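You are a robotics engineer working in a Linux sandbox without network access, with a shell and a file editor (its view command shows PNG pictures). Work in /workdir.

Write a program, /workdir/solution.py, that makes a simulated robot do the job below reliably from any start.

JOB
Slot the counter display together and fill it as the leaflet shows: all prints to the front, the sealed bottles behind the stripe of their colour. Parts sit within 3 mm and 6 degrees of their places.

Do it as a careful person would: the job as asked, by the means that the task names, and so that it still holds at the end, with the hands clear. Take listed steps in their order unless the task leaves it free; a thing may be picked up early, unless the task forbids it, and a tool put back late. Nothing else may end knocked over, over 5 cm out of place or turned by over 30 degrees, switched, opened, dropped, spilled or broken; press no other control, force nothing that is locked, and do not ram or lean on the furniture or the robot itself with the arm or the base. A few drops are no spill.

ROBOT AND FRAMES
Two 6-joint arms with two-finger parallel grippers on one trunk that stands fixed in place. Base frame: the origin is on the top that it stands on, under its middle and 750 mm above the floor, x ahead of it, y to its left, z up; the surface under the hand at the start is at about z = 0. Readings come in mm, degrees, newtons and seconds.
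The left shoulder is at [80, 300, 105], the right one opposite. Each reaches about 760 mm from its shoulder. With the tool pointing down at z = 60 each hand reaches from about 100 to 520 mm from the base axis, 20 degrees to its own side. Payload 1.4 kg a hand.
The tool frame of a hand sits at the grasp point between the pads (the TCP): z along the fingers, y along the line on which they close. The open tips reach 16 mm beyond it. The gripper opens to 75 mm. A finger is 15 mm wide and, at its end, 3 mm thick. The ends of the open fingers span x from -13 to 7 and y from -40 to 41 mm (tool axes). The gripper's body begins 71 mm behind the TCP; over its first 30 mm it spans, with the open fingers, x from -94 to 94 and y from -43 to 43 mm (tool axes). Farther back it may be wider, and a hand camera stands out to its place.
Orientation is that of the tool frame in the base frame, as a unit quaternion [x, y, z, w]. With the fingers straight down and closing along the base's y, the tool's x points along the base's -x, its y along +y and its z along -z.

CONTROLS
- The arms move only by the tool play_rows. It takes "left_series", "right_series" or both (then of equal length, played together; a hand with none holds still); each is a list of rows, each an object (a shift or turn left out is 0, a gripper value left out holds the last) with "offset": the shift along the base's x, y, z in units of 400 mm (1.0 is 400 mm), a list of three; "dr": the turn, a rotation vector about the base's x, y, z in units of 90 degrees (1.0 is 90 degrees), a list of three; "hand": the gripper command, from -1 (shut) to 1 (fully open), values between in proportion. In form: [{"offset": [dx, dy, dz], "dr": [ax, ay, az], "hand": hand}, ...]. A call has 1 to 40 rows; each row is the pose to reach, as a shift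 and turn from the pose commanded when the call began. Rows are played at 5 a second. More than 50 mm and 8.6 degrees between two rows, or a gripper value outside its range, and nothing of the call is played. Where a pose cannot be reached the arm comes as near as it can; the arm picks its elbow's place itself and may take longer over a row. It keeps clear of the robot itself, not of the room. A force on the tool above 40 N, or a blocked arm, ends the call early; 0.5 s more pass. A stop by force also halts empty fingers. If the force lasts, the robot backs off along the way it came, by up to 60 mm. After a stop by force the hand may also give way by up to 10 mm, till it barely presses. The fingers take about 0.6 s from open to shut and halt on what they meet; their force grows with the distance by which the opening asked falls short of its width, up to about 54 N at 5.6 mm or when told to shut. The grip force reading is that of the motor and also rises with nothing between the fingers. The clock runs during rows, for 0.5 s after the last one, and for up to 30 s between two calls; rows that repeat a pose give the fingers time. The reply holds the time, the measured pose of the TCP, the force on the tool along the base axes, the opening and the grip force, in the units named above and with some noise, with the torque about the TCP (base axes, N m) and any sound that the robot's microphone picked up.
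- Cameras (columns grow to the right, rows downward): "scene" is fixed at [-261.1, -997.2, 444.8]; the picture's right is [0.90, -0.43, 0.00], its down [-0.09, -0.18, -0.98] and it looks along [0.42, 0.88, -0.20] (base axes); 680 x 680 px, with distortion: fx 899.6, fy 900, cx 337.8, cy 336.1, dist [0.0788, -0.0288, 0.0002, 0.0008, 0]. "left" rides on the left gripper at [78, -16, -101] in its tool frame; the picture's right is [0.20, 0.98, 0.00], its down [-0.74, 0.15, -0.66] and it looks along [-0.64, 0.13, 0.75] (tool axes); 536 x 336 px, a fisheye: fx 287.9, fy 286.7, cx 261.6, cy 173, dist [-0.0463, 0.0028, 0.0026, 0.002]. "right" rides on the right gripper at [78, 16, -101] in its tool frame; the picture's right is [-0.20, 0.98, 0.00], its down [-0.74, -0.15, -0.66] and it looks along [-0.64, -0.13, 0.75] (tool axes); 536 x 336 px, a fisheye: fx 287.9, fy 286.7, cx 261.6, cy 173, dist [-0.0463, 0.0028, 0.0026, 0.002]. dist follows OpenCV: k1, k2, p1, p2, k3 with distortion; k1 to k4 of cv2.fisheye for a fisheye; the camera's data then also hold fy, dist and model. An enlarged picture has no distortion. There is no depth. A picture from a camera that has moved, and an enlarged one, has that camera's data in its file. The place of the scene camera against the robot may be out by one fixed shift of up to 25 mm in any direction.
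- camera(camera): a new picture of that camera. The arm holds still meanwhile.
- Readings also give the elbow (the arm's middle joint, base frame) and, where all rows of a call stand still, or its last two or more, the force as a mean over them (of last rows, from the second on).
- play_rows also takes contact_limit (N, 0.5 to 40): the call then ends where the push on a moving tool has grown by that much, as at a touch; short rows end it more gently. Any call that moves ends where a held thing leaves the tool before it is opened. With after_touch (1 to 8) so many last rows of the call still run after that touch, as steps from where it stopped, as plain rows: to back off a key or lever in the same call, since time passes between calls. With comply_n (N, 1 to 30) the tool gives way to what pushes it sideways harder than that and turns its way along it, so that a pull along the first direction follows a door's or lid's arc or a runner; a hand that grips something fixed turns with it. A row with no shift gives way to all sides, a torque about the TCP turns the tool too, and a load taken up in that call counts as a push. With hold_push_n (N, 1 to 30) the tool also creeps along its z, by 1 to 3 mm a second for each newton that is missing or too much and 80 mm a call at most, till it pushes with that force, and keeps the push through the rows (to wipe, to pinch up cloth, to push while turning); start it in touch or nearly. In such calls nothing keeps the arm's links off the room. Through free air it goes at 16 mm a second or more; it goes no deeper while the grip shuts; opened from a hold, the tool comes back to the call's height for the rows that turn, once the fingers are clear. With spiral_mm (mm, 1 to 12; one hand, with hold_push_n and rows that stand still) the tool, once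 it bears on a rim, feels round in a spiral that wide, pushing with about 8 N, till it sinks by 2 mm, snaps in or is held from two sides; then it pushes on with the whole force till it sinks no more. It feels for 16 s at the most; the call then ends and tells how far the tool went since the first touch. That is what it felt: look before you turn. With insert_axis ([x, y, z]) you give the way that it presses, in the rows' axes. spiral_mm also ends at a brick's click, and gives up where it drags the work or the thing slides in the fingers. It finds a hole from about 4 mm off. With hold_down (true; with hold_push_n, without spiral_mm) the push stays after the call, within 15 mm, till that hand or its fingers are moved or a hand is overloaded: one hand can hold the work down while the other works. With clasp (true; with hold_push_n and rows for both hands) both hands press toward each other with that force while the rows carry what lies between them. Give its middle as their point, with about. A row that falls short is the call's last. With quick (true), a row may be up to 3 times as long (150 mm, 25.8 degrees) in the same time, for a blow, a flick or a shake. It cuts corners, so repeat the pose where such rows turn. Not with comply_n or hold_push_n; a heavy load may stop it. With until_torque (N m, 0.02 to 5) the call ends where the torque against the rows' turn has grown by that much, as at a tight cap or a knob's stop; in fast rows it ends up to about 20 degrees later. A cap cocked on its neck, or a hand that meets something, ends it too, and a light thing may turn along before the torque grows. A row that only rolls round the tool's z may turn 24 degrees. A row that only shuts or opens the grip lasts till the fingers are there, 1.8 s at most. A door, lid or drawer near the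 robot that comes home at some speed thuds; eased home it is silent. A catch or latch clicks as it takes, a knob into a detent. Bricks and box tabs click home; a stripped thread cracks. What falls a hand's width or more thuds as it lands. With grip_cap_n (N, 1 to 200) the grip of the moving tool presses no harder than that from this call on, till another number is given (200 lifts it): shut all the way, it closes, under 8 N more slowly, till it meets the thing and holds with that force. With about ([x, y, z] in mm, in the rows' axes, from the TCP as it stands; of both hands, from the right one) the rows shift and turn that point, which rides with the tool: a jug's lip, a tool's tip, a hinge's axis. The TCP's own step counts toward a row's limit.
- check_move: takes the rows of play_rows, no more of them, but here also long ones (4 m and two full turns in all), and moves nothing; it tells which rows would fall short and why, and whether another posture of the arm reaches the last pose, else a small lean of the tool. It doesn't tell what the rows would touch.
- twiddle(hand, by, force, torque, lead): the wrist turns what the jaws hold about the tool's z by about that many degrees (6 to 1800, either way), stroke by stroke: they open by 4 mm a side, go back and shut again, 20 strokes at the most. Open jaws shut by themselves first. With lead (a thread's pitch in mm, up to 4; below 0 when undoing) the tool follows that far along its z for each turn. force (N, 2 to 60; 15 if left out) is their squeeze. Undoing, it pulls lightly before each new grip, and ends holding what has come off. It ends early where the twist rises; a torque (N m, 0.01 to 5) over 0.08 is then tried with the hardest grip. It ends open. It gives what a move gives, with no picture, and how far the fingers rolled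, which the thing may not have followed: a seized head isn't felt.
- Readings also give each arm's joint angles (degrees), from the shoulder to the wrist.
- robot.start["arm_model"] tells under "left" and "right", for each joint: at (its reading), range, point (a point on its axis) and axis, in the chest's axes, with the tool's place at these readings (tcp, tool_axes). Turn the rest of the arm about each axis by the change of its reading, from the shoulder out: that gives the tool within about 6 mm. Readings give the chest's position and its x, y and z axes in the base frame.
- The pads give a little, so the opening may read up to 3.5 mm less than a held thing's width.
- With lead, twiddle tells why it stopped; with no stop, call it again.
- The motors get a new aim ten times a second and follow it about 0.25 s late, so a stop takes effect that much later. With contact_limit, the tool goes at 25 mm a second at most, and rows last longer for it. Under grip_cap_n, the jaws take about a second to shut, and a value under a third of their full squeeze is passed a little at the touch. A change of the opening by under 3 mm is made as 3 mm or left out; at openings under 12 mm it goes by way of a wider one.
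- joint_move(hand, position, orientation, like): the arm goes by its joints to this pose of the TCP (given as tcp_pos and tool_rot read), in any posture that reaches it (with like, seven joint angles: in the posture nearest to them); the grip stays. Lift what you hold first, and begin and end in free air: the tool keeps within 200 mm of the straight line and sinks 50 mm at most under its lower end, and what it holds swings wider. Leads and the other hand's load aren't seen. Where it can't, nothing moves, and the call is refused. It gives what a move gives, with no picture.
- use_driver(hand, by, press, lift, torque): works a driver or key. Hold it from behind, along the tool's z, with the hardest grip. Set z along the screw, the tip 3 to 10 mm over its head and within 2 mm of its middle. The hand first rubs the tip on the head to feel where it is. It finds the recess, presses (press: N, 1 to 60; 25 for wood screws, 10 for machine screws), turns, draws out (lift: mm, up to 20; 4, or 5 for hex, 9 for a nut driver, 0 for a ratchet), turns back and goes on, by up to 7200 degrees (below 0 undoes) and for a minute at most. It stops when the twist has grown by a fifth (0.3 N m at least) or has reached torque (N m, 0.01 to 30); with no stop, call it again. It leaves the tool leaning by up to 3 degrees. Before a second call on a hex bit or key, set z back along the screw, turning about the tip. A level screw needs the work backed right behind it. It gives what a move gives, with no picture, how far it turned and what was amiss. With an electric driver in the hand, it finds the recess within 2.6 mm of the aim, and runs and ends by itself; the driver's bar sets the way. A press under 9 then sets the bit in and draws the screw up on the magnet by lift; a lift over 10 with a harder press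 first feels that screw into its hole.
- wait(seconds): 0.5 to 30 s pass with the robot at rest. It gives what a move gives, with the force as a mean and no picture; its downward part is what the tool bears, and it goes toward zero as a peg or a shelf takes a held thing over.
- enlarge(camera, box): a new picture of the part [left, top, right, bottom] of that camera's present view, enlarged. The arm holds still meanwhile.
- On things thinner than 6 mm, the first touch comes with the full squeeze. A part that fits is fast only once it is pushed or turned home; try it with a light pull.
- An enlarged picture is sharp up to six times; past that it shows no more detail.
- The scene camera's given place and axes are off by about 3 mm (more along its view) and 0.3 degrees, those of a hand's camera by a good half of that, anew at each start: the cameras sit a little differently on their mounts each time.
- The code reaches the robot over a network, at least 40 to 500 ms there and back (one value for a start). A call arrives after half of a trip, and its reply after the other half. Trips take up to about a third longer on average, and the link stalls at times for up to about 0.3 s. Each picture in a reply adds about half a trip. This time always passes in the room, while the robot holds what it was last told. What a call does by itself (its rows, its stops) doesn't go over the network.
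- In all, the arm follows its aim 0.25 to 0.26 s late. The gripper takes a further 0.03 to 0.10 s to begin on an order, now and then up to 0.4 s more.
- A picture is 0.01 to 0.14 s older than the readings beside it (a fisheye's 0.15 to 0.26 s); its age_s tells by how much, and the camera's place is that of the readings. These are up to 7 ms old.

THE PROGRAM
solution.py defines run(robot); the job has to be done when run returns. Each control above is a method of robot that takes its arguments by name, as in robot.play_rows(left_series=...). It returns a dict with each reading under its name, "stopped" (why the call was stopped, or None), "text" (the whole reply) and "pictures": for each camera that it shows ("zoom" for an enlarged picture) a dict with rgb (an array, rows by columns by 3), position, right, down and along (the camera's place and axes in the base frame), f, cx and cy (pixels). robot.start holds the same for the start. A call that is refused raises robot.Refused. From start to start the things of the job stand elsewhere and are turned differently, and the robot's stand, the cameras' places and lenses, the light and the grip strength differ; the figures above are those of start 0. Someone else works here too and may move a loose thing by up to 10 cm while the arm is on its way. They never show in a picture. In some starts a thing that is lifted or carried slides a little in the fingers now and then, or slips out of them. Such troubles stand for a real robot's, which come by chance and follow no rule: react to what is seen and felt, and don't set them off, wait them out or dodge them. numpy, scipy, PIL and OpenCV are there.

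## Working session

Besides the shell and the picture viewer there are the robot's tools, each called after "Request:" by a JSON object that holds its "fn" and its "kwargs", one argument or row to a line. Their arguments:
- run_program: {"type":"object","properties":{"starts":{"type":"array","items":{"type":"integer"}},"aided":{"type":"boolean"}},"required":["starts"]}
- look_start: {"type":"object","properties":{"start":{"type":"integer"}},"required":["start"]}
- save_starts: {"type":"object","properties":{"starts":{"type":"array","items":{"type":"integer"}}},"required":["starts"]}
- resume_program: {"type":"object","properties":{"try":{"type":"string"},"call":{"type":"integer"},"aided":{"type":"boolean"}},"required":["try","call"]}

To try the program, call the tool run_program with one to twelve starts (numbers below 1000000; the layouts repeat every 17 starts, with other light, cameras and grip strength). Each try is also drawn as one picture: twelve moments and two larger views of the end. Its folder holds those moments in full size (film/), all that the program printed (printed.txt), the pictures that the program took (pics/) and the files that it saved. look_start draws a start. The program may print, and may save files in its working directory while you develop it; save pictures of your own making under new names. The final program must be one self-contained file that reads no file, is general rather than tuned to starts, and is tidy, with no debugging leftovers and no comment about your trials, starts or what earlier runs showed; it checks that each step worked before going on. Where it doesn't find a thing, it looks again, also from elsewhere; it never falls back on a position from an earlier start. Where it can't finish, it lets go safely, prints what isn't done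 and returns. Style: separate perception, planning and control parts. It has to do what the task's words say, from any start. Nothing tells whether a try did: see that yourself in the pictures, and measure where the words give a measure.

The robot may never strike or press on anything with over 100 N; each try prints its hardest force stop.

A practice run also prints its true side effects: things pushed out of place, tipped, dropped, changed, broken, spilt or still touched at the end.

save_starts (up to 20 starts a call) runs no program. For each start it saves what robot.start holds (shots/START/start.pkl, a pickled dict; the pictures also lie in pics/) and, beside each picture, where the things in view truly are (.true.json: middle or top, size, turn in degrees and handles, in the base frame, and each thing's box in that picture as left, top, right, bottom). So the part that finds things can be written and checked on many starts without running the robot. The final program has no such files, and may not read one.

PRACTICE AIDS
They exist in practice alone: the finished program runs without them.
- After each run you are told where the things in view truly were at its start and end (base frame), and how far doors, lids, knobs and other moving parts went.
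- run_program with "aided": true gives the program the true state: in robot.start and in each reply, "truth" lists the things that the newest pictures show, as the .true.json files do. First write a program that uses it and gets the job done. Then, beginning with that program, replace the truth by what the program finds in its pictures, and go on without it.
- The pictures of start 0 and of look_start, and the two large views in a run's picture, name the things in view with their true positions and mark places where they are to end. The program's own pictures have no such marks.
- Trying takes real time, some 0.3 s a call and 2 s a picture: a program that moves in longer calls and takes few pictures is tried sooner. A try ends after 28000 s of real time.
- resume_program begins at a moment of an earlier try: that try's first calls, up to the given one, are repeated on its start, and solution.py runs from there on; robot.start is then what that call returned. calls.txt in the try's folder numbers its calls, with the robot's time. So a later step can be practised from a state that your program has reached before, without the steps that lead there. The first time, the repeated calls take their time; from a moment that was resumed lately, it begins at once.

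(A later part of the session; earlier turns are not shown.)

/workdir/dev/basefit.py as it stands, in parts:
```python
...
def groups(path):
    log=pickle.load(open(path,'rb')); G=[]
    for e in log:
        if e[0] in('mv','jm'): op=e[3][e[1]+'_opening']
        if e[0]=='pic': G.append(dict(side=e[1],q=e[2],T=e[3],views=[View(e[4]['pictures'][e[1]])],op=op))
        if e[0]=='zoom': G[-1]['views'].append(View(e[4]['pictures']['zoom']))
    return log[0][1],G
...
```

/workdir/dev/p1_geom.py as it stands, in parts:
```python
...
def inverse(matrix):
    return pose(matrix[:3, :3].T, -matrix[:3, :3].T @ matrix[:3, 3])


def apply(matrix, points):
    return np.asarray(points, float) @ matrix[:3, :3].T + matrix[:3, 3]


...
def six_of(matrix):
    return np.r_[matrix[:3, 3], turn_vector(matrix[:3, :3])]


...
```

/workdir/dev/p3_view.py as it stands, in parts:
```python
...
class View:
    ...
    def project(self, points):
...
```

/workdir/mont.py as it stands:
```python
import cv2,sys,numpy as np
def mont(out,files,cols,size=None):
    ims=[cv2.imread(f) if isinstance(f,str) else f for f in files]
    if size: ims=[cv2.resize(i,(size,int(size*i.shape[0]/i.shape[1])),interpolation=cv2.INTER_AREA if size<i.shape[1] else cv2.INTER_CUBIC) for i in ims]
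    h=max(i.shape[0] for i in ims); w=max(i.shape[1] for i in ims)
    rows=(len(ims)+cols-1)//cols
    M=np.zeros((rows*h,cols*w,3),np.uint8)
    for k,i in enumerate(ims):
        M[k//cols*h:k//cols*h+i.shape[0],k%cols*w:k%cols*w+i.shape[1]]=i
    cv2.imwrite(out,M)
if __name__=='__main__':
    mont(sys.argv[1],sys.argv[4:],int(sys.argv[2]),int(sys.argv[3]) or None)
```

```bash
cd /workdir; cat dev/basefit.py dev/rackfit.py dev/kin0.py dev/exp_common.py dev/kfit.py
```

```text
for f in ('p1_geom','p3_view','p4_edges'): exec(open(f'/workdir/dev/{f}.py').read())
import pickle,sys
np.set_printoptions(precision=2,suppress=True,linewidth=200)
TABLE=(60,38,20); WHITE=(190,195,190); PLATE=(40,45,52); GRIP=(35,35,38)
P0=dict(px0=-84,px1=62,py=86,pz=6,pitch=45,tile=41,tz=14,rt=1.0,rp=1.0,rpl=1.5,hz=46,ix=43,iy=65.5,iw=5,slot=5,ow=5,b0=0,hx=-71,hs=4,hw=4,hy=30,hzz=14,he=4,hew=6,bx=0,by=0)
def base_shape(P,sp=2.5):
    g=type('P',(),P); S=[box((g.px0,g.px1),(-g.py,g.py),(0,g.pz),PLATE,g.rpl,'plate')]
    for i in (-.5,.5):
        for j in (-1,0,1):
            S.append(box((i*g.pitch-g.tile/2,i*g.pitch+g.tile/2),(j*g.pitch-g.tile/2,j*g.pitch+g.tile/2),(g.pz,g.tz),WHITE,g.rt,'tile'))
    for a in (-1,1):
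        for b in (-1,1):
            def pb(x0,x1,y0,y1): S.append(box((a*x0,a*x1),(b*y0,b*y1),(g.pz,g.hz),WHITE,g.rp,'post'))
            pb(g.ix-g.iw,g.ix,g.iy-g.iw,g.iy)
            pb(g.ix+g.bx,g.ix+g.slot+g.ow,g.iy+g.by,g.iy+g.slot+g.ow)
            pb(g.ix-g.iw,g.ix+g.bx,g.iy+g.slot,g.iy+g.slot+g.ow)
            pb(g.ix+g.slot,g.ix+g.slot+g.ow,g.iy-g.iw,g.iy+g.by)
    for a in (-1,1):
        S.append(box((g.hx+a*g.hs/2,g.hx+a*(g.hs/2+g.hw)),(-g.hy,g.hy),(g.pz,g.hzz),WHITE,g.rp,'holder'))
        S.append(box((g.hx-g.hew/2,g.hx+g.hew/2),(a*(g.hy-g.he+g.b0),a*(g.hy+g.b0)),(g.pz,g.hzz),WHITE,g.rp,'holder'))
    return Shape(S,sp)
def fingers(opening):
    S=[]
    for s in (-1,1):
        y=opening/2-1
        S.append(Solid([(x,s*yy,17) for x in(-10,8) for yy in (y,y+6)]+[(x,s*yy,-72) for x in (-90,22) for yy in (y,y+32)],GRIP))
    S.append(box((-94,45),(-45,45),(-101,-66),GRIP))
    return Shape(S,50)
def draw(view,ms,T,name=None,sc=2):
    im=cv2.resize(np.clip(view.rgb*1.3,0,255).astype(np.uint8)[...,::-1],None,fx=sc,fy=sc,interpolation=cv2.INTER_CUBIC)
    for m,T in zip(ms,T):
        if len(m.index)==0: continue
        p=view.project(apply(T,m.points)); e=m.errors(T)
        for a,b,ee in zip(p,m.pixels,e):
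            cv2.circle(im,tuple(((a+.5)*sc*4-2).astype(int)),5,(0,255,0) if abs(ee)<0.7 else (0,0,255),-1,cv2.LINE_AA,2)
    if name: cv2.imwrite(name,im)
    return im
def fit(views,shape,T,others,reaches,sig=(20,20,20,6,6,6),only=None):
    T0=T; x=np.zeros(6)
    for r in reaches:
        ms=[match_edges(v,shape,T0@small_pose(x),others,r*v.focal[0]/288 if r>2 else max(r*v.focal[0]/288*.6,r),only) for v in views]
        x,C=solve_robustly(lambda x:np.concatenate([m.errors(T0@small_pose(x)) for m in ms]),np.concatenate([m.weights for m in ms]),lambda x:x/np.array(sig),x,max(0.5,r/2.5))
    return T0@small_pose(x),ms,C
def groups(path):
    log=pickle.load(open(path,'rb')); G=[]
    for e in log:
        if e[0] in('mv','jm'): op=e[3][e[1]+'_opening']
        if e[0]=='pic': G.append(dict(side=e[1],q=e[2],T=e[3],views=[View(e[4]['pictures'][e[1]])],op=op))
        if e[0]=='zoom': G[-1]['views'].append(View(e[4]['pictures']['zoom']))
    return log[0][1],G
def find_base(v,z=14):
    gx,gy=np.mgrid[150:450:2.,100:450:2.]
    px=v.project(apply(inverse(v.read_pose),np.stack([gx,gy,gx*0+z],-1)))
    im=v.sample(px).min(2)*v.contains(px)
    tx,ty=np.mgrid[-56:57:2.,-78:79:2.]
    t=((abs(abs(tx)-22.5)<20.5)&(abs(ty)<65.5)&(abs(abs(ty)-22.5)>2)).astype(np.float32)
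    r=cv2.matchTemplate(im.astype(np.float32),cv2.GaussianBlur(t,(0,0),1.5),cv2.TM_CCOEFF_NORMED)
    i,j=np.unravel_index(r.argmax(),r.shape); return 150+2*i+56,100+2*j+78,r.max()
if __name__=='__main__':
    B=base_shape(P0); out=[]
    for run in ('005_start2','005_start4'):
        st,G=groups(f'/workdir/runs/{run}/log.pkl')
        for k,g in enumerate(G[:12]):
            v=g['views'][0]; oth=[(fingers(g['op']),inverse(v.read_pose)@g['T'])]
            x,y,s=find_base(v)
            T,ms,C=fit(g['views'][:1],B,inverse(v.read_pose)@shift(x,y,0),oth,(10,8,6,4,3))
            T,ms,C=fit(g['views'],B,T,oth,(3,2,2))
            e=np.concatenate([m.errors(T) for m in ms])
            print(k,x,y,'%.2f'%s,six_of(v.read_pose@T),len(e),'%.2f'%np.median(abs(e)))
            out.append((run,k,T))
            if run=='005_start2' and k in(1,7): draw(g['views'][1],ms[1:],[T],f'/workdir/v/f{k}.png',1.6)
    pickle.dump(out,open('/workdir/dev/baseT.pkl','wb'))
from ba import *
KRAFT=(135,110,75); TEAL=(20,85,90); RACK=(115,85,62); RAIL=(75,55,38); YELLOW=(170,145,20); GREEN=(35,115,70); PINK=(140,70,115); PAPER=(170,172,175)
R0=dict(x0=-140,x1=140,y=70,pz=8,rr=1.0,rw=6,gap=1,rl=35,h0=18,h1=26,low=52,sw=3.8,sd=25,ch=2,ins=4,insz=5,insb=12,t0=2,t1=-3,t2=-3,t7=2,s0=0,s1=0,s2=0,s7=0,sg0=142,sg1=181,sg2=134,sgi=4)
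def prism(outline,t,c,y0=None):
    ys=(-t/2,t/2) if y0 is None else y0
    return Solid([(x,y,z) for x,z in outline for y in ys],c)
def rect(x0,x1,z0,z1): return [(x0,z0),(x1,z0),(x1,z1),(x0,z1)]
def boards(g):
    w=g.sw/2
    tick=[prism(rect(-25,25,0,32),2,YELLOW)]
    short=[prism(rect(-43,43,g.sd,50),3,KRAFT),prism(rect(-43,-w,0,g.sd),3,KRAFT),prism(rect(w,43,0,g.sd),3,KRAFT)]
    z=50-g.sd
    lng=[prism(rect(-65.5,65.5,0,z),3,KRAFT),prism([(-22.5+w,z),(22.5-w,z),(22.5-w,50-g.ch),(22.5-w-g.ch,50),(-22.5+w+g.ch,50),(-22.5+w,50-g.ch)],3,KRAFT)]
    for s in(-1,1): lng.append(prism([(s*(22.5+w),z),(s*65.5,z),(s*65.5,50),(s*(22.5+w+g.ch),50),(s*(22.5+w),50-g.ch)],3,KRAFT))
    a=64.5-g.ins
    front=[prism(rect(-64.5,64.5,0,52),4,TEAL)]+[prism(rect(x0,x1,g.insb,52-g.insz),0,c,(-2.05,-1.9)) for x0,x1,c in((-a,-a/3,YELLOW),(-a/3,a/3,GREEN),(a/3,a,PINK))]
    side=[prism([(-42,0),(42,0),(42,85),(-42,g.low)],4,TEAL)]
    a=64.5-g.sgi
    sign=[prism(rect(-64.5,64.5,0,185),4,TEAL),prism(rect(-a,a,g.sg0,g.sg1),0,PAPER,(-2.05,-1.9)),prism(rect(-a,a,g.sg2,g.sg0),0,YELLOW,(-2.05,-1.9))]
    return [tick,short,short,lng,front,side,side,sign]
def rack_shape(P,sp=3):
    g=type('P',(),P); S=[box((g.x0,g.x1),(-g.y,g.y),(0,g.pz),RACK,g.rr)]
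    for k,(b,t) in enumerate(zip(boards(g),(2,3,3,3,4,4,4,4))):
        x=-119+34*k
        for s in(-1,1): S.append(box((x+s*(t+g.gap)/2,x+s*((t+g.gap)/2+g.rw)),(-g.rl,g.rl),(g.pz,g.h0 if k<4 else g.h1),RAIL,g.rr))
        T=pose(turn(Y*P.get(f't{k}',0))@turn(Z*-90),(x+P.get(f's{k}',0),0,8))
        for so in b: S.append(Solid(apply(T,so.corners),so.colour))
    return Shape(S,sp)
if __name__=='__main__':
    data=[]; S=rack_shape(R0)
    for run,off in (('005_start2',(0,0,2)),):
        st,G=groups(f'/workdir/runs/{run}/log.pkl')
        for k in (12,13,14,15,16):
            g=G[k]; v=g['views'][0]; oth=[(fingers(g['op']),inverse(v.read_pose)@g['T'])]
            T,ms,C=fit(g['views'][:1],S,inverse(v.read_pose)@shift(352+off[0],90+off[1],off[2]),oth,(8,6,4,3,2),sig=(5,5,5,2,2,2))
            data.append(dict(views=g['views'],T=T,others=oth))
    fs=sorted(glob.glob('/workdir/runs/003_start2/pics/*zoom.png')); vs=[load_pic(fs[i]) for i in (9,10)]
    T,ms,C=fit(vs,S,inverse(vs[0].read_pose)@flat_pose(352-18.5+.6,90-1.3,.19,19.6-6),[],(3,2.5,2,2),sig=(20,20,20,.3,.3,.3))
    data.append(dict(views=vs,T=T,others=[]))
    free=[k for k in R0 if k not in('pz',)]
    P=bundle(rack_shape,R0,free,data,(12,10,8,7,6,5,4,3,2,2))
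    pickle.dump((P,[d['T'] for d in data]),open('/workdir/dev/rackP.pkl','wb'))
    for n,(i,j) in enumerate(((0,1),(-1,0),(-1,1))): draw(data[i]['views'][j],data[i]['ms'][j:j+1],[data[i]['T']],f'/workdir/v/f{n}.png',1.27 if i>=0 else 1)
    for d in data: print(six_of(d['views'][0].read_pose@d['T']))
import numpy as np
from scipy.spatial.transform import Rotation as Rot
def pose(R=None,p=(0,0,0)):
    T=np.eye(4)
    if R is not None: T[:3,:3]=R
    T[:3,3]=p; return T
def inv(T):
    return pose(T[:3,:3].T,-T[:3,:3].T@T[:3,3])
def rot(axis,deg):
    a=np.asarray(axis,float); a=a/np.linalg.norm(a); t=np.radians(deg)
    K=np.array([[0,-a[2],a[1]],[a[2],0,-a[0]],[-a[1],a[0],0]])
    return np.eye(3)+np.sin(t)*K+(1-np.cos(t))*K@K
def rotvec(R): return np.degrees(Rot.from_matrix(R).as_rotvec())
def turn(v): return Rot.from_rotvec(np.radians(v)).as_matrix()
J=[0,1,3,4,5,6]
class Kin:
    def __init__(s,start,side):
        m=start['arm_model'][side]; c=np.array(start['chest position'],float).round()
        s.at=np.array(m['at'])[J]; s.rng=np.array(m['range'])[J]
        s.pt=np.array(m['point'])[J]+c; s.ax=np.array(m['axis'])[J]; s.ax/=np.linalg.norm(s.ax,axis=1)[:,None]
        s.T0=pose(Rot.from_matrix(np.array(m['tool_axes']).T).as_matrix(),np.array(m['tcp'])+c)
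    def chain(s,q):
        T=np.eye(4); P=[];A=[]
        for i in range(6):
            P.append(T[:3,:3]@s.pt[i]+T[:3,3]); A.append(T[:3,:3]@s.ax[i])
            R=rot(s.ax[i],q[i]-s.at[i]); T=T@pose(R,s.pt[i]-R@s.pt[i])
        return T@s.T0,np.array(P),np.array(A)
    def fk(s,q): return s.chain(q)[0]
    def jac(s,q):
        T,P,A=s.chain(q)
        return T,np.vstack([np.radians(np.cross(A,T[:3,3]-P)).T,A.T])
    def ik(s,G,q,lim=True):
        q=np.array(q,float); W=np.array([1,1,1,3,3,3.])
        for it in range(60):
            T,Jm=s.jac(q)
            e=np.r_[G[:3,3]-T[:3,3],rotvec(G[:3,:3]@T[:3,:3].T)]*W
            if np.linalg.norm(e)<1e-3: break
            Jw=Jm*W[:,None]
            d=np.linalg.solve(Jw.T@Jw+0.01*np.eye(6),Jw.T@e)
            q+=d*min(1,20/np.abs(d).max())
            if lim: q=np.clip(q,s.rng[:,0],s.rng[:,1])
        return q,np.linalg.norm(e)
DOWN=np.diag([-1.,1,-1])
def tool(p,yaw=0,pitch=0):
    "yaw: heading of the fingers' forward lean; pitch: lean from straight down"
    return pose(rot([0,0,1],yaw)@rot([0,1,0],-pitch)@DOWN,p)
import pickle, time
np.set_printoptions(precision=2,suppress=True,linewidth=200)
class A:
    def __init__(s,robot,side,log):
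        s.r=robot; s.side=side; s.log=log; s.kin=Kin(robot.start,side); s.take(robot.start); s.cmd=s.T.copy()
    def take(s,r):
        s.T=pose(Rot.from_quat(r[s.side+'_tool_rot']).as_matrix(),r[s.side+'_tcp_pos']); s.q=np.array(r[s.side+'_joint angles'])[J]; s.last=r
    def jm(s,G):
        r=s.r.joint_move(hand=s.side,position=list(G[:3,3]),orientation=list(Rot.from_matrix(G[:3,:3]).as_quat()))
        s.cmd=G.copy(); s.take(r); s.log.append(('jm',s.side,s.cmd.copy(),r)); return r
    def path(s,Ps,hand=None,tag='mv',**kw):
        rows=[]
        for P in Ps:
            row={'offset':list((P[:3,3]-s.cmd[:3,3])/400),'dr':list(rotvec(P[:3,:3]@s.cmd[:3,:3].T)/90)}
            if hand is not None: row['hand']=hand
            rows.append(row)
        r=s.r.play_rows(**{s.side+'_series':rows},**kw)
        s.cmd=Ps[-1].copy(); s.take(r); s.log.append((tag,s.side,s.cmd.copy(),r))
        if r['stopped']: print('STOP',r['text'])
        return r
    def go(s,G,hand=None,step=25,hold=0,tag='mv',**kw):
        d=G[:3,3]-s.cmd[:3,3]; w=rotvec(G[:3,:3]@s.cmd[:3,:3].T)
        n=int(max(1,np.ceil(np.linalg.norm(d)/step),np.ceil(np.linalg.norm(w)/6)))
        Ps=[pose(turn(w*k/n)@s.cmd[:3,:3],s.cmd[:3,3]+d*k/n) for k in range(1,n+1)]
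        return s.path(Ps+[G]*hold,hand,tag,**kw)
    def pic(s,tag='pic'):
        r=s.r.camera(camera=s.side); s.log.append((tag,s.side,s.q.copy(),s.T.copy(),r)); return r
    def zoom(s,box,tag='zoom'):
        r=s.r.enlarge(camera=s.side,box=list(box)); s.log.append((tag,s.side,s.q.copy(),s.T.copy(),r)); return r
from rackfit import *
import kin0
P,Ts=pickle.load(open('baseP.pkl','rb')); RP,RT=pickle.load(open('rackP.pkl','rb')); S=rack_shape(RP)
def torques(K,q):
    T,Pt,A=K.chain(q)
    ms=[(1,.5*(Pt[1]+Pt[2]),1.4),(2,.5*(Pt[2]+Pt[3]),1.0),(3,Pt[4],.45),(4,Pt[5],.4),(5,apply(T,(-10,0,-95)),.65)]
    return np.array([sum(np.cross((c-Pt[i])/1000,[0,0,-9.8*m])@A[i] for l,c,m in ms if l>=i) for i in range(6)])
def model(K,x,q,read):
    d=x[:6].copy(); d[1:5]+=x[12:16]*torques(K,q)[1:5]
    return K.fk(q+d)@inverse(K.fk(q))@read@small_pose(x[6:12])
def fitk(K,obs,sig):
    def res(x): return np.concatenate([difference(T,model(K,x,q,r))/[.5,.5,.5,.15,.15,.15] for q,r,T in obs]+[x/sig])
    x=least_squares(res,np.zeros(len(sig))).x
    return x,np.array([difference(T,model(K,x,q,r)) for q,r,T in obs])
for n,run in enumerate(('005_start2','005_start4')):
    st,G=groups(f'/workdir/runs/{run}/log.pkl'); K=kin0.Kin(st,'left')
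    obs=[(G[k]['q'],G[k]['views'][0].read_pose,shift(293,290,6)@inverse(Ts[8*n+i])) for i,k in enumerate((0,1,2,3,6,7,8,10))]
    sig=np.r_[[2]*6,[1.7]*3,[.2]*3,[.3,.3,1,1]]
    x,r=fitk(K,obs,sig)
    for k in (12,13,14,15,16):
        g=G[k]; v=g['views'][0]; oth=[(fingers(g['op']),inverse(v.read_pose)@g['T'])]
        C=model(K,x,g['q'],v.read_pose)
        T,ms,_=fit(g['views'][:1],S,inverse(C)@shift(352,90,0),oth,(8,6,4,3),sig=(5,5,5,2,2,2))
        T,ms,_=fit(g['views'],S,T,oth,(3,2,2),sig=(5,5,5,2,2,2))
        obs.append((g['q'],v.read_pose,shift(352,90,0)@inverse(T))); print('pred err',difference(obs[-1][2],C))
    for s in (np.r_[sig[:12],[1e-4]*4],sig):
        x,r=fitk(K,obs,s); print(x); print(r if s is sig else r.std(0))
    print(np.array([torques(K,o[0]) for o in obs])[[0,3,5,12]])
```

View /workdir/start0/pics/000_scene.png

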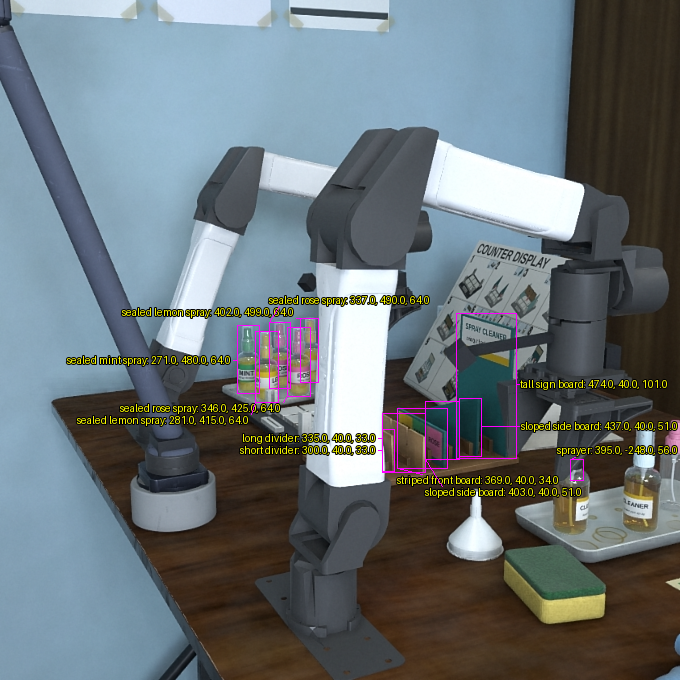

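```bash
cd /workdir; python3 -c "
import pickle,numpy as np
P,Ts=pickle.load(open('dev/baseP.pkl','rb'));print({k:round(float(v),2) for k,v in P.items()})
P,Ts=pickle.load(open('dev/rackP.pkl','rb'));print({k:round(float(v),2) for k,v in P.items()})
s=pickle.load(open('shots/0/start.pkl','rb'));print(s['arm_model'])
"; ls runs/005_start2/pics | head -80 | tr '\n' ' '; cat dev/e2.py | head -60; cat dev/ba.py
```

```text
{'px0': -82.02, 'px1': 62.11, 'py': 85.1, 'pz': 6.75, 'pitch': 45.0, 'tile': 41.09, 'tz': 14.0, 'rt': 1.09, 'rp': 1.0, 'rpl': 2.64, 'hz': 46.09, 'ix': 43.08, 'iy': 65.61, 'iw': 5.64, 'slot': 4.87, 'ow': 5.6, 'b0': 0.96, 'hx': -70.97, 'hs': 2.76, 'hw': 6.2, 'hy': 31.05, 'hzz': 14.13, 'he': 5.94, 'hew': 5.88, 'bx': -0.69, 'by': -0.77}
{'x0': -135.54, 'x1': 135.05, 'y': 72.17, 'pz': 8.0, 'rr': 1.29, 'rw': 6.5, 'gap': 0.37, 'rl': 34.73, 'h0': 19.35, 'h1': 26.05, 'low': 52.49, 'sw': 3.84, 'sd': 25.0, 'ch': 2.39, 'ins': 5.38, 'insz': 3.32, 'insb': 8.63, 't0': 2.0, 't1': -3.0, 't2': -3.0, 't7': 2.0, 's0': -0.01, 's1': 0.0, 's2': 0.0, 's7': -0.46, 'sg0': 141.3, 'sg1': 182.35, 'sg2': 134.0, 'sgi': 5.8}
{'left': {'at': [0.49, 25.25, 0.0, 74.7, 81.49, 89.57, 0.6], 'range': [[-148.0, 173.0], [-88.0, 118.0], [0.0, 0.0], [2.0, 175.0], [-88.0, 88.0], [2.0, 178.0], [-118.0, 118.0]], 'point': [[60.0, 300.0, -40.9], [80.0, 299.8, 0.0], [80.0, 299.8, 0.0], [192.6, 298.8, 238.8], [444.3, 296.7, 255.5], [481.9, 296.4, 180.6], [441.5, 296.5, 146.3]], 'axis': [[0.0, 0.0, -1.0], [0.0086, 1.0, 0.0], [0.0, 0.0, 0.0], [0.0086, 1.0, 0.0], [0.0086, 1.0, 0.0], [0.9996, -0.0086, -0.0252], [0.0253, 0.0072, 0.9997]], 'slides': [False, False, False, False, False, False, False], 'tcp': [394.3, 295.4, 16.4], 'tool_axes': [[-0.9997, -0.0019, 0.0253], [-0.0021, 1.0, -0.0072], [-0.0253, -0.0072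, -0.9997]]}, 'right': {'at': [0.59, 4.97, 0.0, 99.77, 76.7, 89.55, 0.63], 'range': [[-148.0, 173.0], [-88.0, 118.0], [0.0, 0.0], [2.0, 175.0], [-88.0, 88.0], [2.0, 178.0], [-118.0, 118.0]], 'point': [[60.0, -300.0, -40.9], [80.0, -299.8, 0.0], [80.0, -299.8, 0.0], [102.9, -299.5, 263.0], [355.1, -297.0, 258.7], [392.7, -296.6, 183.8], [352.3, -296.7, 149.5]], 'axis': [[0.0, 0.0, 1.0], [-0.0102, 0.9999, 0.0], [0.0, 0.0, 0.0], [-0.0102, 0.9999, 0.0], [-0.0102, 0.9999, 0.0], [-0.9996, -0.0102, 0.0251], [-0.0252, 0.0076, -0.9997]], 'slides': [False, False, False, False, False, False, False], 'tcp': [305.0, -295.7, 19.6], 'tool_axes': [[-0.9997, 0.0007, 0.0252], [0.0009, 1.0, 0.0076], [-0.0252, 0.0076, -0.9997]]}}
000_left.json 000_left.png 000_right.json 000_right.png 000_scene.json 000_scene.png 006_left.json 006_left.png 007_zoom.json 007_zoom.png 009_left.json 009_left.png 010_zoom.json 010_zoom.png 013_left.json 013_left.png 014_zoom.json 014_zoom.png 016_left.json 016_left.png 017_zoom.json 017_zoom.png 020_left.json 020_left.png 021_zoom.json 021_zoom.png 023_left.json 023_left.png 024_zoom.json 024_zoom.png 027_left.json 027_left.png 028_zoom.json 028_zoom.png 030_left.json 030_left.png 031_zoom.json 031_zoom.png 034_left.json 034_left.png 035_zoom.json 035_zoom.png 037_left.json 037_left.png 038_zoom.json 038_zoom.png 041_left.json 041_left.png 042_zoom.json 042_zoom.png 044_left.json 044_left.png 045_zoom.json 045_zoom.png 049_left.json 049_left.png 050_zoom.json 050_zoom.png 053_left.json 053_left.png 054_zoom.json 054_zoom.png 056_left.json 056_left.png 058_zoom.json 058_zoom.png 060_left.json 060_left.png 061_zoom.json 061_zoom.png 064_left.json 064_left.png 065_zoom.json 065_zoom.png 071_right.json 071_right.png 072_zoom.json 072_zoom.png 075_right.json 075_right.png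 def project(pic,P):
    d=np.asarray(P,float)-pic['position']; c=np.array([d@pic['right'],d@pic['down'],d@pic['along']])
    r=np.hypot(c[0],c[1]); t=np.arctan2(r,c[2]); k=pic['dist']; td=t*(1+k[0]*t**2+k[1]*t**4+k[2]*t**6+k[3]*t**8)
    return np.array([pic['cx']+pic['f']*td*c[0]/r,pic['cy']+pic['fy']*td*c[1]/r])
def look(L,P,size=200):
    r=L.pic(); u=project(r['pictures'][L.side],P); h=size/2
    u=np.clip(u,[h,h],[536-h,336-h])
    L.zoom([int(u[0]-h),int(u[1]-h),int(u[0]+h),int(u[1]+h)])
def run(robot):
    log=[('start',robot.start)]
    L=A(robot,'left',log); R=A(robot,'right',log)
    L.go(pose(L.cmd[:3,:3],L.cmd[:3,3]+[0,0,50]))
    L.go(tool((250,300,160),0,0))
    B=(283,300,10)
    L.jm(tool((260,300,160)))
    for p,yaw,pitch,hand in [((260,300,160),0,0,1),((280,300,100),0,0,1),((285,235,100),0,0,-.9),((285,365,100),0,0,-.9),((330,300,110),0,25,1),((300,300,170),0,35,1),((290,280,120),-45,10,1),
        ((283,290,100),-90,0,1),((240,290,100),-90,0,-.9),((330,270,110),-90,25,1),((283,310,120),60,0,1),((283,320,100),90,0,1)]:
        L.go(tool(p,yaw,pitch),hand=hand,hold=1); look(L,B)
    L.go(tool((283,300,130),0,0),hand=1)
    for p,yaw,pitch,hand in [((300,90,150),0,0,1),((280,90,110),0,0,1),((280,80,120),-90,0,1),((350,80,140),-90,10,1),((400,130,150),-90,30,1)]:
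        L.go(tool(p,yaw,pitch),hand=hand,hold=1); look(L,(p[0]+20,90,30),240)
    L.go(tool((300,200,150),-90,0),hand=1)
    R.go(pose(R.cmd[:3,:3],R.cmd[:3,3]+[0,0,40]))
    R.go(tool((300,-200,200),30,30))
    R.go(tool((250,0,190),80,55),hold=1); look(R,(300,200,220),200)
    L.go(tool((300,200,150),-90,0),hand=-.9,hold=4); look(R,(300,200,220),200)
    L.go(tool((300,200,150),0,0),hand=-.9,hold=1); look(R,(300,200,220),200)
    L.go(tool((285,300,110),0,0),hand=-.9)
    R.go(tool((220,110,150),65,25),hold=1); look(R,B,140)
    pickle.dump(log,open('log.pkl','wb'))
from basefit import *
import json,glob
def load_pic(f):
    d=json.load(open(f.replace('.png','.json'))); d['rgb']=cv2.imread(f)[...,::-1].copy(); return View(d)
def bundle(make,P,free,data,reaches,sigp=3.0,only=None):
    "data: list of dict(views,T,others)"
    P=dict(P); Pi=dict(P)
    for r in reaches:
        S=make(P); n=len(free); H=np.eye(n)/sigp**2; gvec=np.array([(P[k]-Pi[k])/sigp**2 for k in free]); blocks=[]
        Sd=[]
        for k in free:
            for h in (1e-3,-1e-3):
                s=make({**P,k:P[k]+h})
                if len(s.points)==len(S.points) and np.abs(s.points-S.points).max()<.02: Sd.append((s,h)); break
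            else: Sd.append(None)
        allE=[]
        for d in data:
            T=d['T']; ms=[match_edges(v,S,T,d['others'],max(2,r*v.focal[0]/600)) for v in d['views']]; d['ms']=ms
            eye=inverse(T)[:3,3]
            def err(S,T):
                pts=S.outline(eye)[0]
                return np.concatenate([np.sum((m.view.project(apply(T,pts[m.index]))-m.pixels)*m.normals,1) for m in ms])
            e=err(S,T); w=np.concatenate([m.weights for m in ms]); sc=np.concatenate([np.full(len(m.index),max(.5,r/3*m.view.focal[0]/600)) for m in ms])
            w=w**2/(1+(e/sc)**2)**2/sc**2
            Jp=np.column_stack([(err(s[0],T)-e)/s[1] if s else e*0 for s in Sd]); Jt=np.column_stack([(err(S,T@small_pose(np.eye(6)[i]*1e-3))-e)/1e-3 for i in range(6)])
            A=Jt.T@(Jt*w[:,None])+np.eye(6)*.01; Bm=Jt.T@(Jp*w[:,None]); a=Jt.T@(w*e)
            H+=Jp.T@(Jp*w[:,None])-Bm.T@np.linalg.solve(A,Bm); gvec+=Jp.T@(w*e)-Bm.T@np.linalg.solve(A,a); blocks.append((A,Bm,a)); allE.append(np.median(abs(e)))
        dp=-np.linalg.solve(H,gvec)
        for k,v in zip(free,dp): P[k]+=v
        for d,(A,Bm,a) in zip(data,blocks): d['T']=d['T']@small_pose(-np.linalg.solve(A,a+Bm@dp))
    print(np.array(allE))
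    print({k:round(float(P[k]),2) for k in P})
    return P
if __name__=='__main__':
    Ts={(r,k):T for r,k,T in pickle.load(open('/workdir/dev/baseT.pkl','rb'))}; data=[]
    for run in ('005_start2','005_start4'):
        st,G=groups(f'/workdir/runs/{run}/log.pkl')
        for k in (0,1,2,3,6,7,8,10):
            g=G[k]; data.append(dict(views=g['views'],T=Ts[run,k],others=[(fingers(g['op']),inverse(g['views'][0].read_pose)@g['T'])]))
    fs=sorted(glob.glob('/workdir/runs/003_start2/pics/*zoom.png')); vs=[load_pic(fs[i]) for i in (8,12,13,14,15)]
    T,ms,C=fit(vs[:1],base_shape(P0),inverse(vs[0].read_pose)@shift(285,303,0),[],(3,2.5,2,2),sig=(20,20,20,.3,.3,.3))
    data.append(dict(views=vs,T=T,others=[]))
    free=[k for k in P0 if k not in('pitch','tz')]
    P=dict(P0,hx=-73,px0=-86)
    P=bundle(base_shape,P,free,data,(9,9,8,7,6,6,5,4,3,3,2,2,2))
    pickle.dump((P,[d['T'] for d in data]),open('/workdir/dev/baseP.pkl','wb'))
    for n,(i,j) in enumerate(((1,1),(-1,0))): draw(data[i]['views'][j],data[i]['ms'][j:j+1],[data[i]['T']],f'/workdir/v/f{n}.png',1.6 if i>0 else 1.26)
    for d in data: print(six_of(d['views'][0].read_pose@d['T']))
```

```bash
cd /workdir; python3 - <<'E'
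import json,glob
for k in range(17):
    seen={}
    for f in glob.glob(f'shots/{k}/pics/*.true.json'):
        d=json.load(open(f))
        d=d if isinstance(d,list) else d.get('things',d)
        for t in d:
            if 'sealed' in t['name']: seen[tuple(t['middle'])]=(t['name'].split()[1][0],t.get('turn'),t.get('turn_deg'))
    print(k,[(v[0],*p,v[1] if v[1] is not None else v[2]) for p,v in sorted(seen.items())])
print(d[0])
E
```

```text
Traceback (most recent call last):
  File "<stdin>", line 8, in <module>
KeyError: 'middle'
```

```bash
cd /workdir; head -c 900 shots/0/pics/000_scene.true.json; python3 mont.py v/m.png 2 640 runs/005_start2/pics/{006,009,041,049,056,060}_left.png
```

```text
{"time_s": 0.0, "things": [{"name": "short divider", "centre": [266.0, 40.0, 33.0], "size": [86.0, 3.0, 50.0], "yaw": -90.0, "tilt": 3, "foot_top_z": [8.0, 58.0]}, {"name": "short divider", "centre": [300.0, 40.0, 33.0], "size": [86.0, 3.0, 50.0], "yaw": -90.0, "tilt": 3, "foot_top_z": [8.0, 58.0], "box": [382, 429, 394, 471]}, {"name": "long divider", "centre": [335.0, 40.0, 33.0], "size": [131.0, 3.0, 50.0], "yaw": -90.0, "tilt": 0, "foot_top_z": [8.0, 58.0], "box": [382, 413, 425, 472]}, {"name": "striped front board", "centre": [369.0, 40.0, 34.0], "size": [129.0, 4.0, 52.0], "yaw": -90.0, "tilt": 0, "foot_top_z": [8.0, 60.0], "box": [397, 408, 447, 468]}, {"name": "sloped side board", "centre": [403.0, 40.0, 51.0], "size": [84.0, 4.0, 85.0], "yaw": -90.0, "tilt": 0, "foot_top_z": [8.0, 93.0], "box": [425, 401, 459, 459]}, {"name": "sloped side board", "centre": [437.0, 40.0, 51.0], 
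```

View /workdir/v/m.png

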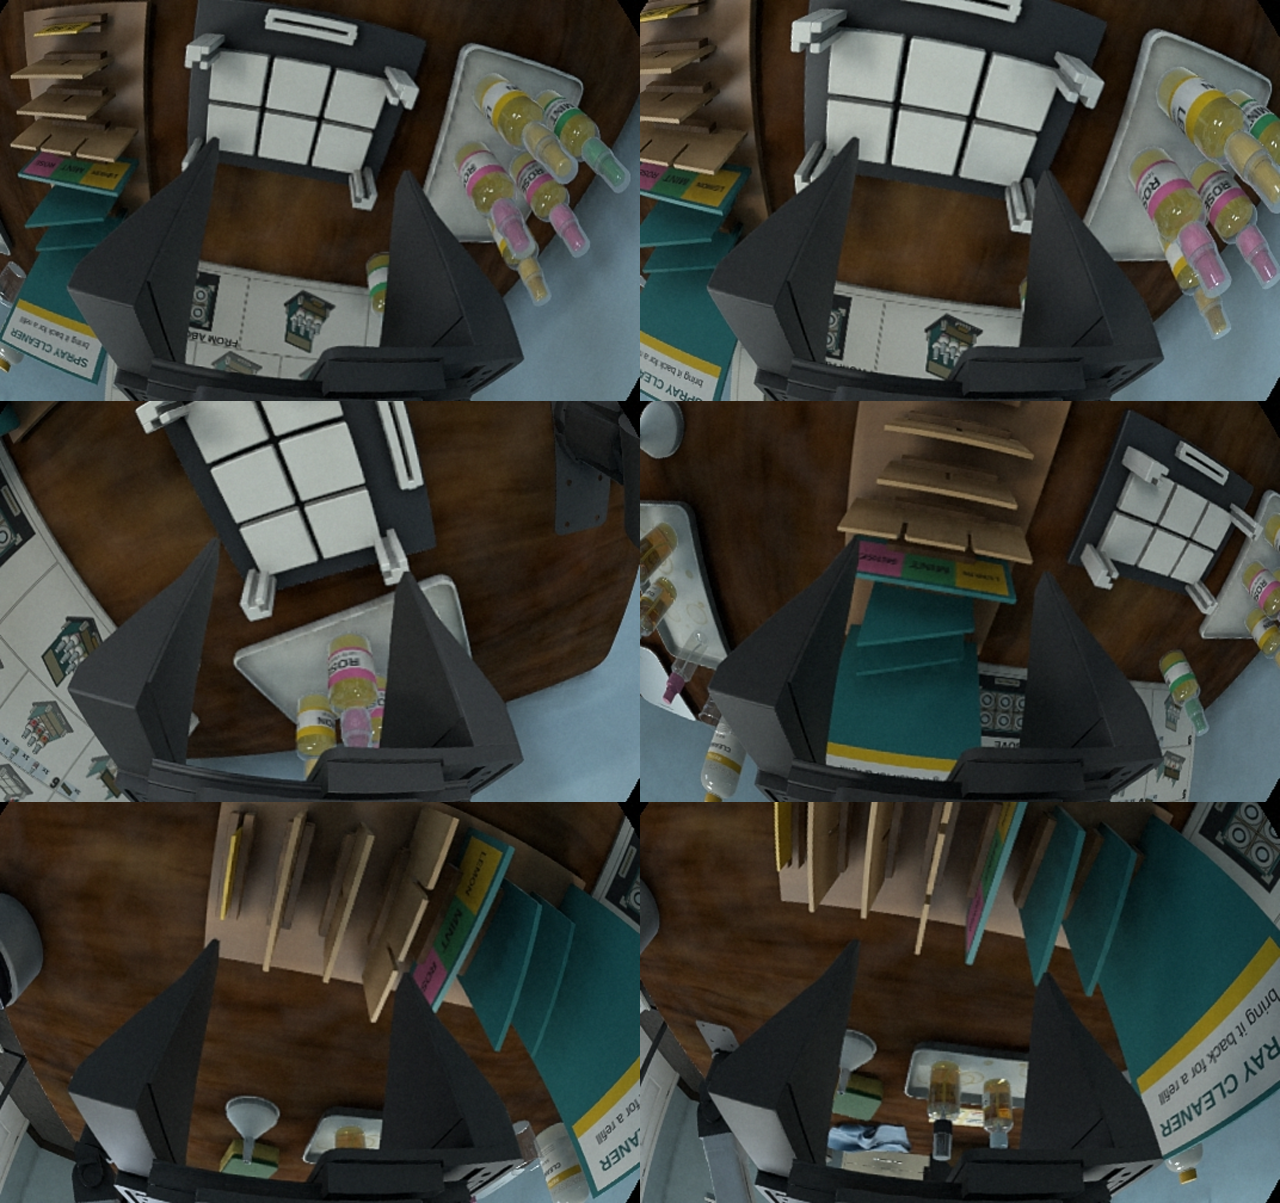

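```bash
cd /workdir; cat dev/e3.py; cat dev/t5.py | head -40; python3 - <<'E'
import json,glob
for k in range(17):
    seen={}
    for f in glob.glob(f'shots/{k}/pics/*.true.json'):
        for t in json.load(open(f))['things']:
            if 'sealed' in t['name']: seen[tuple(int(v) for v in t['centre'])]=(t['name'].split()[1][0],int(t['yaw']))
    print(k,' '.join('%s(%d,%d,%d;%d)'%(v[0],*p,v[1]) for p,v in sorted(seen.items())))
E
```

```text
def run(robot):
    log=[('start',robot.start)]
    L=A(robot,'left',log)
    cy=290 if robot.start['left_tcp_pos'][1]>450 else 240
    L.go(pose(L.cmd[:3,:3],L.cmd[:3,3]+[0,0,50]))
    L.go(tool((250,300,160),0,0))
    L.jm(tool((260,cy,160)))
    rng=np.random.default_rng(0)
    def shot(): L.zoom((160,0,360,200))
    for G in (tool((290,cy-10,105),0),tool((270,cy,105),-90)):
        L.go(G,hand=-.9); L.pic()
        if G[0,3]>280:
          for ax,ds in ((1,(6,8,7,6,4,2,0,-3,-2,0,2)),(0,(6,4,2,0,-3,0))):
            for d in ds:
                P=G.copy(); P[ax,3]+=d; L.go(P,tag='step'); shot()
        for k in range(6):
            d=rng.uniform(-1.5,1.5,3)*[1,1,0]; a=rng.uniform(-.5,.5)
            P=pose(turn([0,0,a])@G[:3,:3],G[:3,3]+d)
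            q=L.kin.ik(P,L.q)[0]
            L.path([L.kin.fk(q+np.array([1.6,-1.6,-1.6,1.6,1.6,2.5])*f) for f in (1,1,.6,.3,0,0)],tag='pat'); shot()
        for k in range(3):
            P=P.copy(); P[2,3]-=4; L.go(P,tag='down'); shot()
    pickle.dump(log,open('log.pkl','wb'))
from ba import *
log=pickle.load(open('/workdir/runs/008_start0/log.pkl','rb')); ims=[]
for e in log:
    if e[0]=='scene':
        v=View(e[2]['pictures']['zoom']); T=inverse(v.read_pose)@e[1]
        im=np.clip(255*(v.rgb[...,::-1]/255)**.6,0,255).astype(np.uint8).copy()
        for a in range(3):
            for s in range(-100,101,20):
                p=np.array([0,0,-71.]); p[a]+=s
                if a==2: p[2]=s-40
                u=v.project(apply(T,p)); cv2.circle(im,tuple(u.astype(int)),4 if s==0 else 2,[(0,0,255),(0,255,0),(255,0,0)][a],-1)
        ims.append(im)
sys.path.append('/workdir'); from mont import mont
mont('/workdir/v/a.png',ims,3,560)
0 m(271,480,64;58) l(281,415,64;158) r(337,490,64;-102) r(346,425,64;108) l(402,499,64;8) m(411,434,64;-152)
1 m(282,489,64;45) l(322,411,64;-25) r(348,483,64;-115) r(396,405,64;89) m(411,326,60;114) l(413,478,64;-5)
2 m(225,512,64;58) l(234,447,64;158) r(290,522,64;-102) r(300,457,64;108) l(355,531,64;8) m(459,425,60;144)
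3 m(235,486,64;48) r(299,418,64;98) r(301,484,64;-112) m(365,415,64;-162) l(367,481,64;-2) l(422,325,60;22)
4 l(266,452,64;150) m(266,518,64;50) r(332,518,64;-110) r(382,439,64;167) l(398,518,64;0) m(457,459,60;95)
5 m(277,473,64;53) l(281,407,64;153) r(343,477,64;-107) l(409,480,64;3) m(413,414,64;-157) r(448,326,60;-154)
6 m(280,464,64;68) l(300,401,64;168) r(343,484,64;-92) r(363,421,64;118) l(406,504,64;18) m(426,441,64;-142)
7 m(238,484,64;56) l(276,409,64;37) r(303,490,64;-104) l(369,497,64;6) m(376,432,64;-154) r(441,331,60;147)
8 l(240,396,64;150) m(240,462,64;50) r(306,397,64;100) r(306,463,64;-110) l(372,463,64;0) m(461,337,60;129)
9 l(266,402,64;150) m(266,468,64;50) r(332,402,64;100) r(332,468,64;-110) l(398,468,64;0) m(457,447,60;84)
10 m(247,493,64;44) l(255,421,64;-140) r(313,487,64;-116) r(378,406,64;156) l(379,480,64;-6) m(461,327,60;-147)
11 l(280,416,64;146) m(284,481,64;46) r(345,411,64;96) r(350,477,64;-114) m(411,407,64;-164) l(416,473,64;-4)
12 m(284,474,64;56) l(290,408,64;156) r(349,481,64;-104) r(356,415,64;106) l(415,487,64;6) m(422,421,64;-154)
13 l(252,417,64;147) m(256,483,64;47) r(318,414,64;97) r(322,480,64;-113) l(388,476,64;-3) m(431,331,60;128)
14 l(290,419,64;141) m(301,484,64;41) r(355,408,64;91) r(366,473,64;-119) m(416,339,60;-77) l(431,462,64;-9)
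15 m(300,485,64;54) r(366,489,64;-106) r(370,424,64;104) l(431,494,64;4) m(436,428,64;-156) l(453,335,60;-35)
16 m(252,482,64;50) r(318,416,64;100) r(318,482,64;-110) l(384,482,64;0) l(430,334,60;18) m(463,453,60;174)
```

```bash
cd /workdir/dev; cat > t6.py <<'E'
from basefit import *
st,G=groups('/workdir/runs/005_start2/log.pkl')
ims=[]
for k in (1,2):
    g=G[k]; v=g['views'][0]; T=inverse(v.read_pose)@g['T']; print(six_of(inverse(T)),g['op'])
    im=np.clip(255*(v.rgb[...,::-1]/255)**.5,0,255).astype(np.uint8)
    im=cv2.resize(im,None,fx=2,fy=2,interpolation=cv2.INTER_CUBIC)
    for s in(-1,1):
      for z in (16,8,0,-20,-40,-60):
        for x in (-7.5,0,7.5):
            u=v.project(apply(T,(x,s*g['op']/2,z)))*2+.5
            cv2.circle(im,tuple(u.round().astype(int)),2,(0,0,255) if z==0 else (0,255,0),-1)
    ims.append(im[180:])
cv2.imwrite('/workdir/v/a.png',np.vstack(ims))
E
OMP_NUM_THREADS=1 python3 t6.py
```

```text
[  77.34  -16.31 -100.15  -34.33  -28.03   74.66] 75.1
[  77.11  -16.1  -100.29  -34.3   -28.05   74.67] 3.3
```

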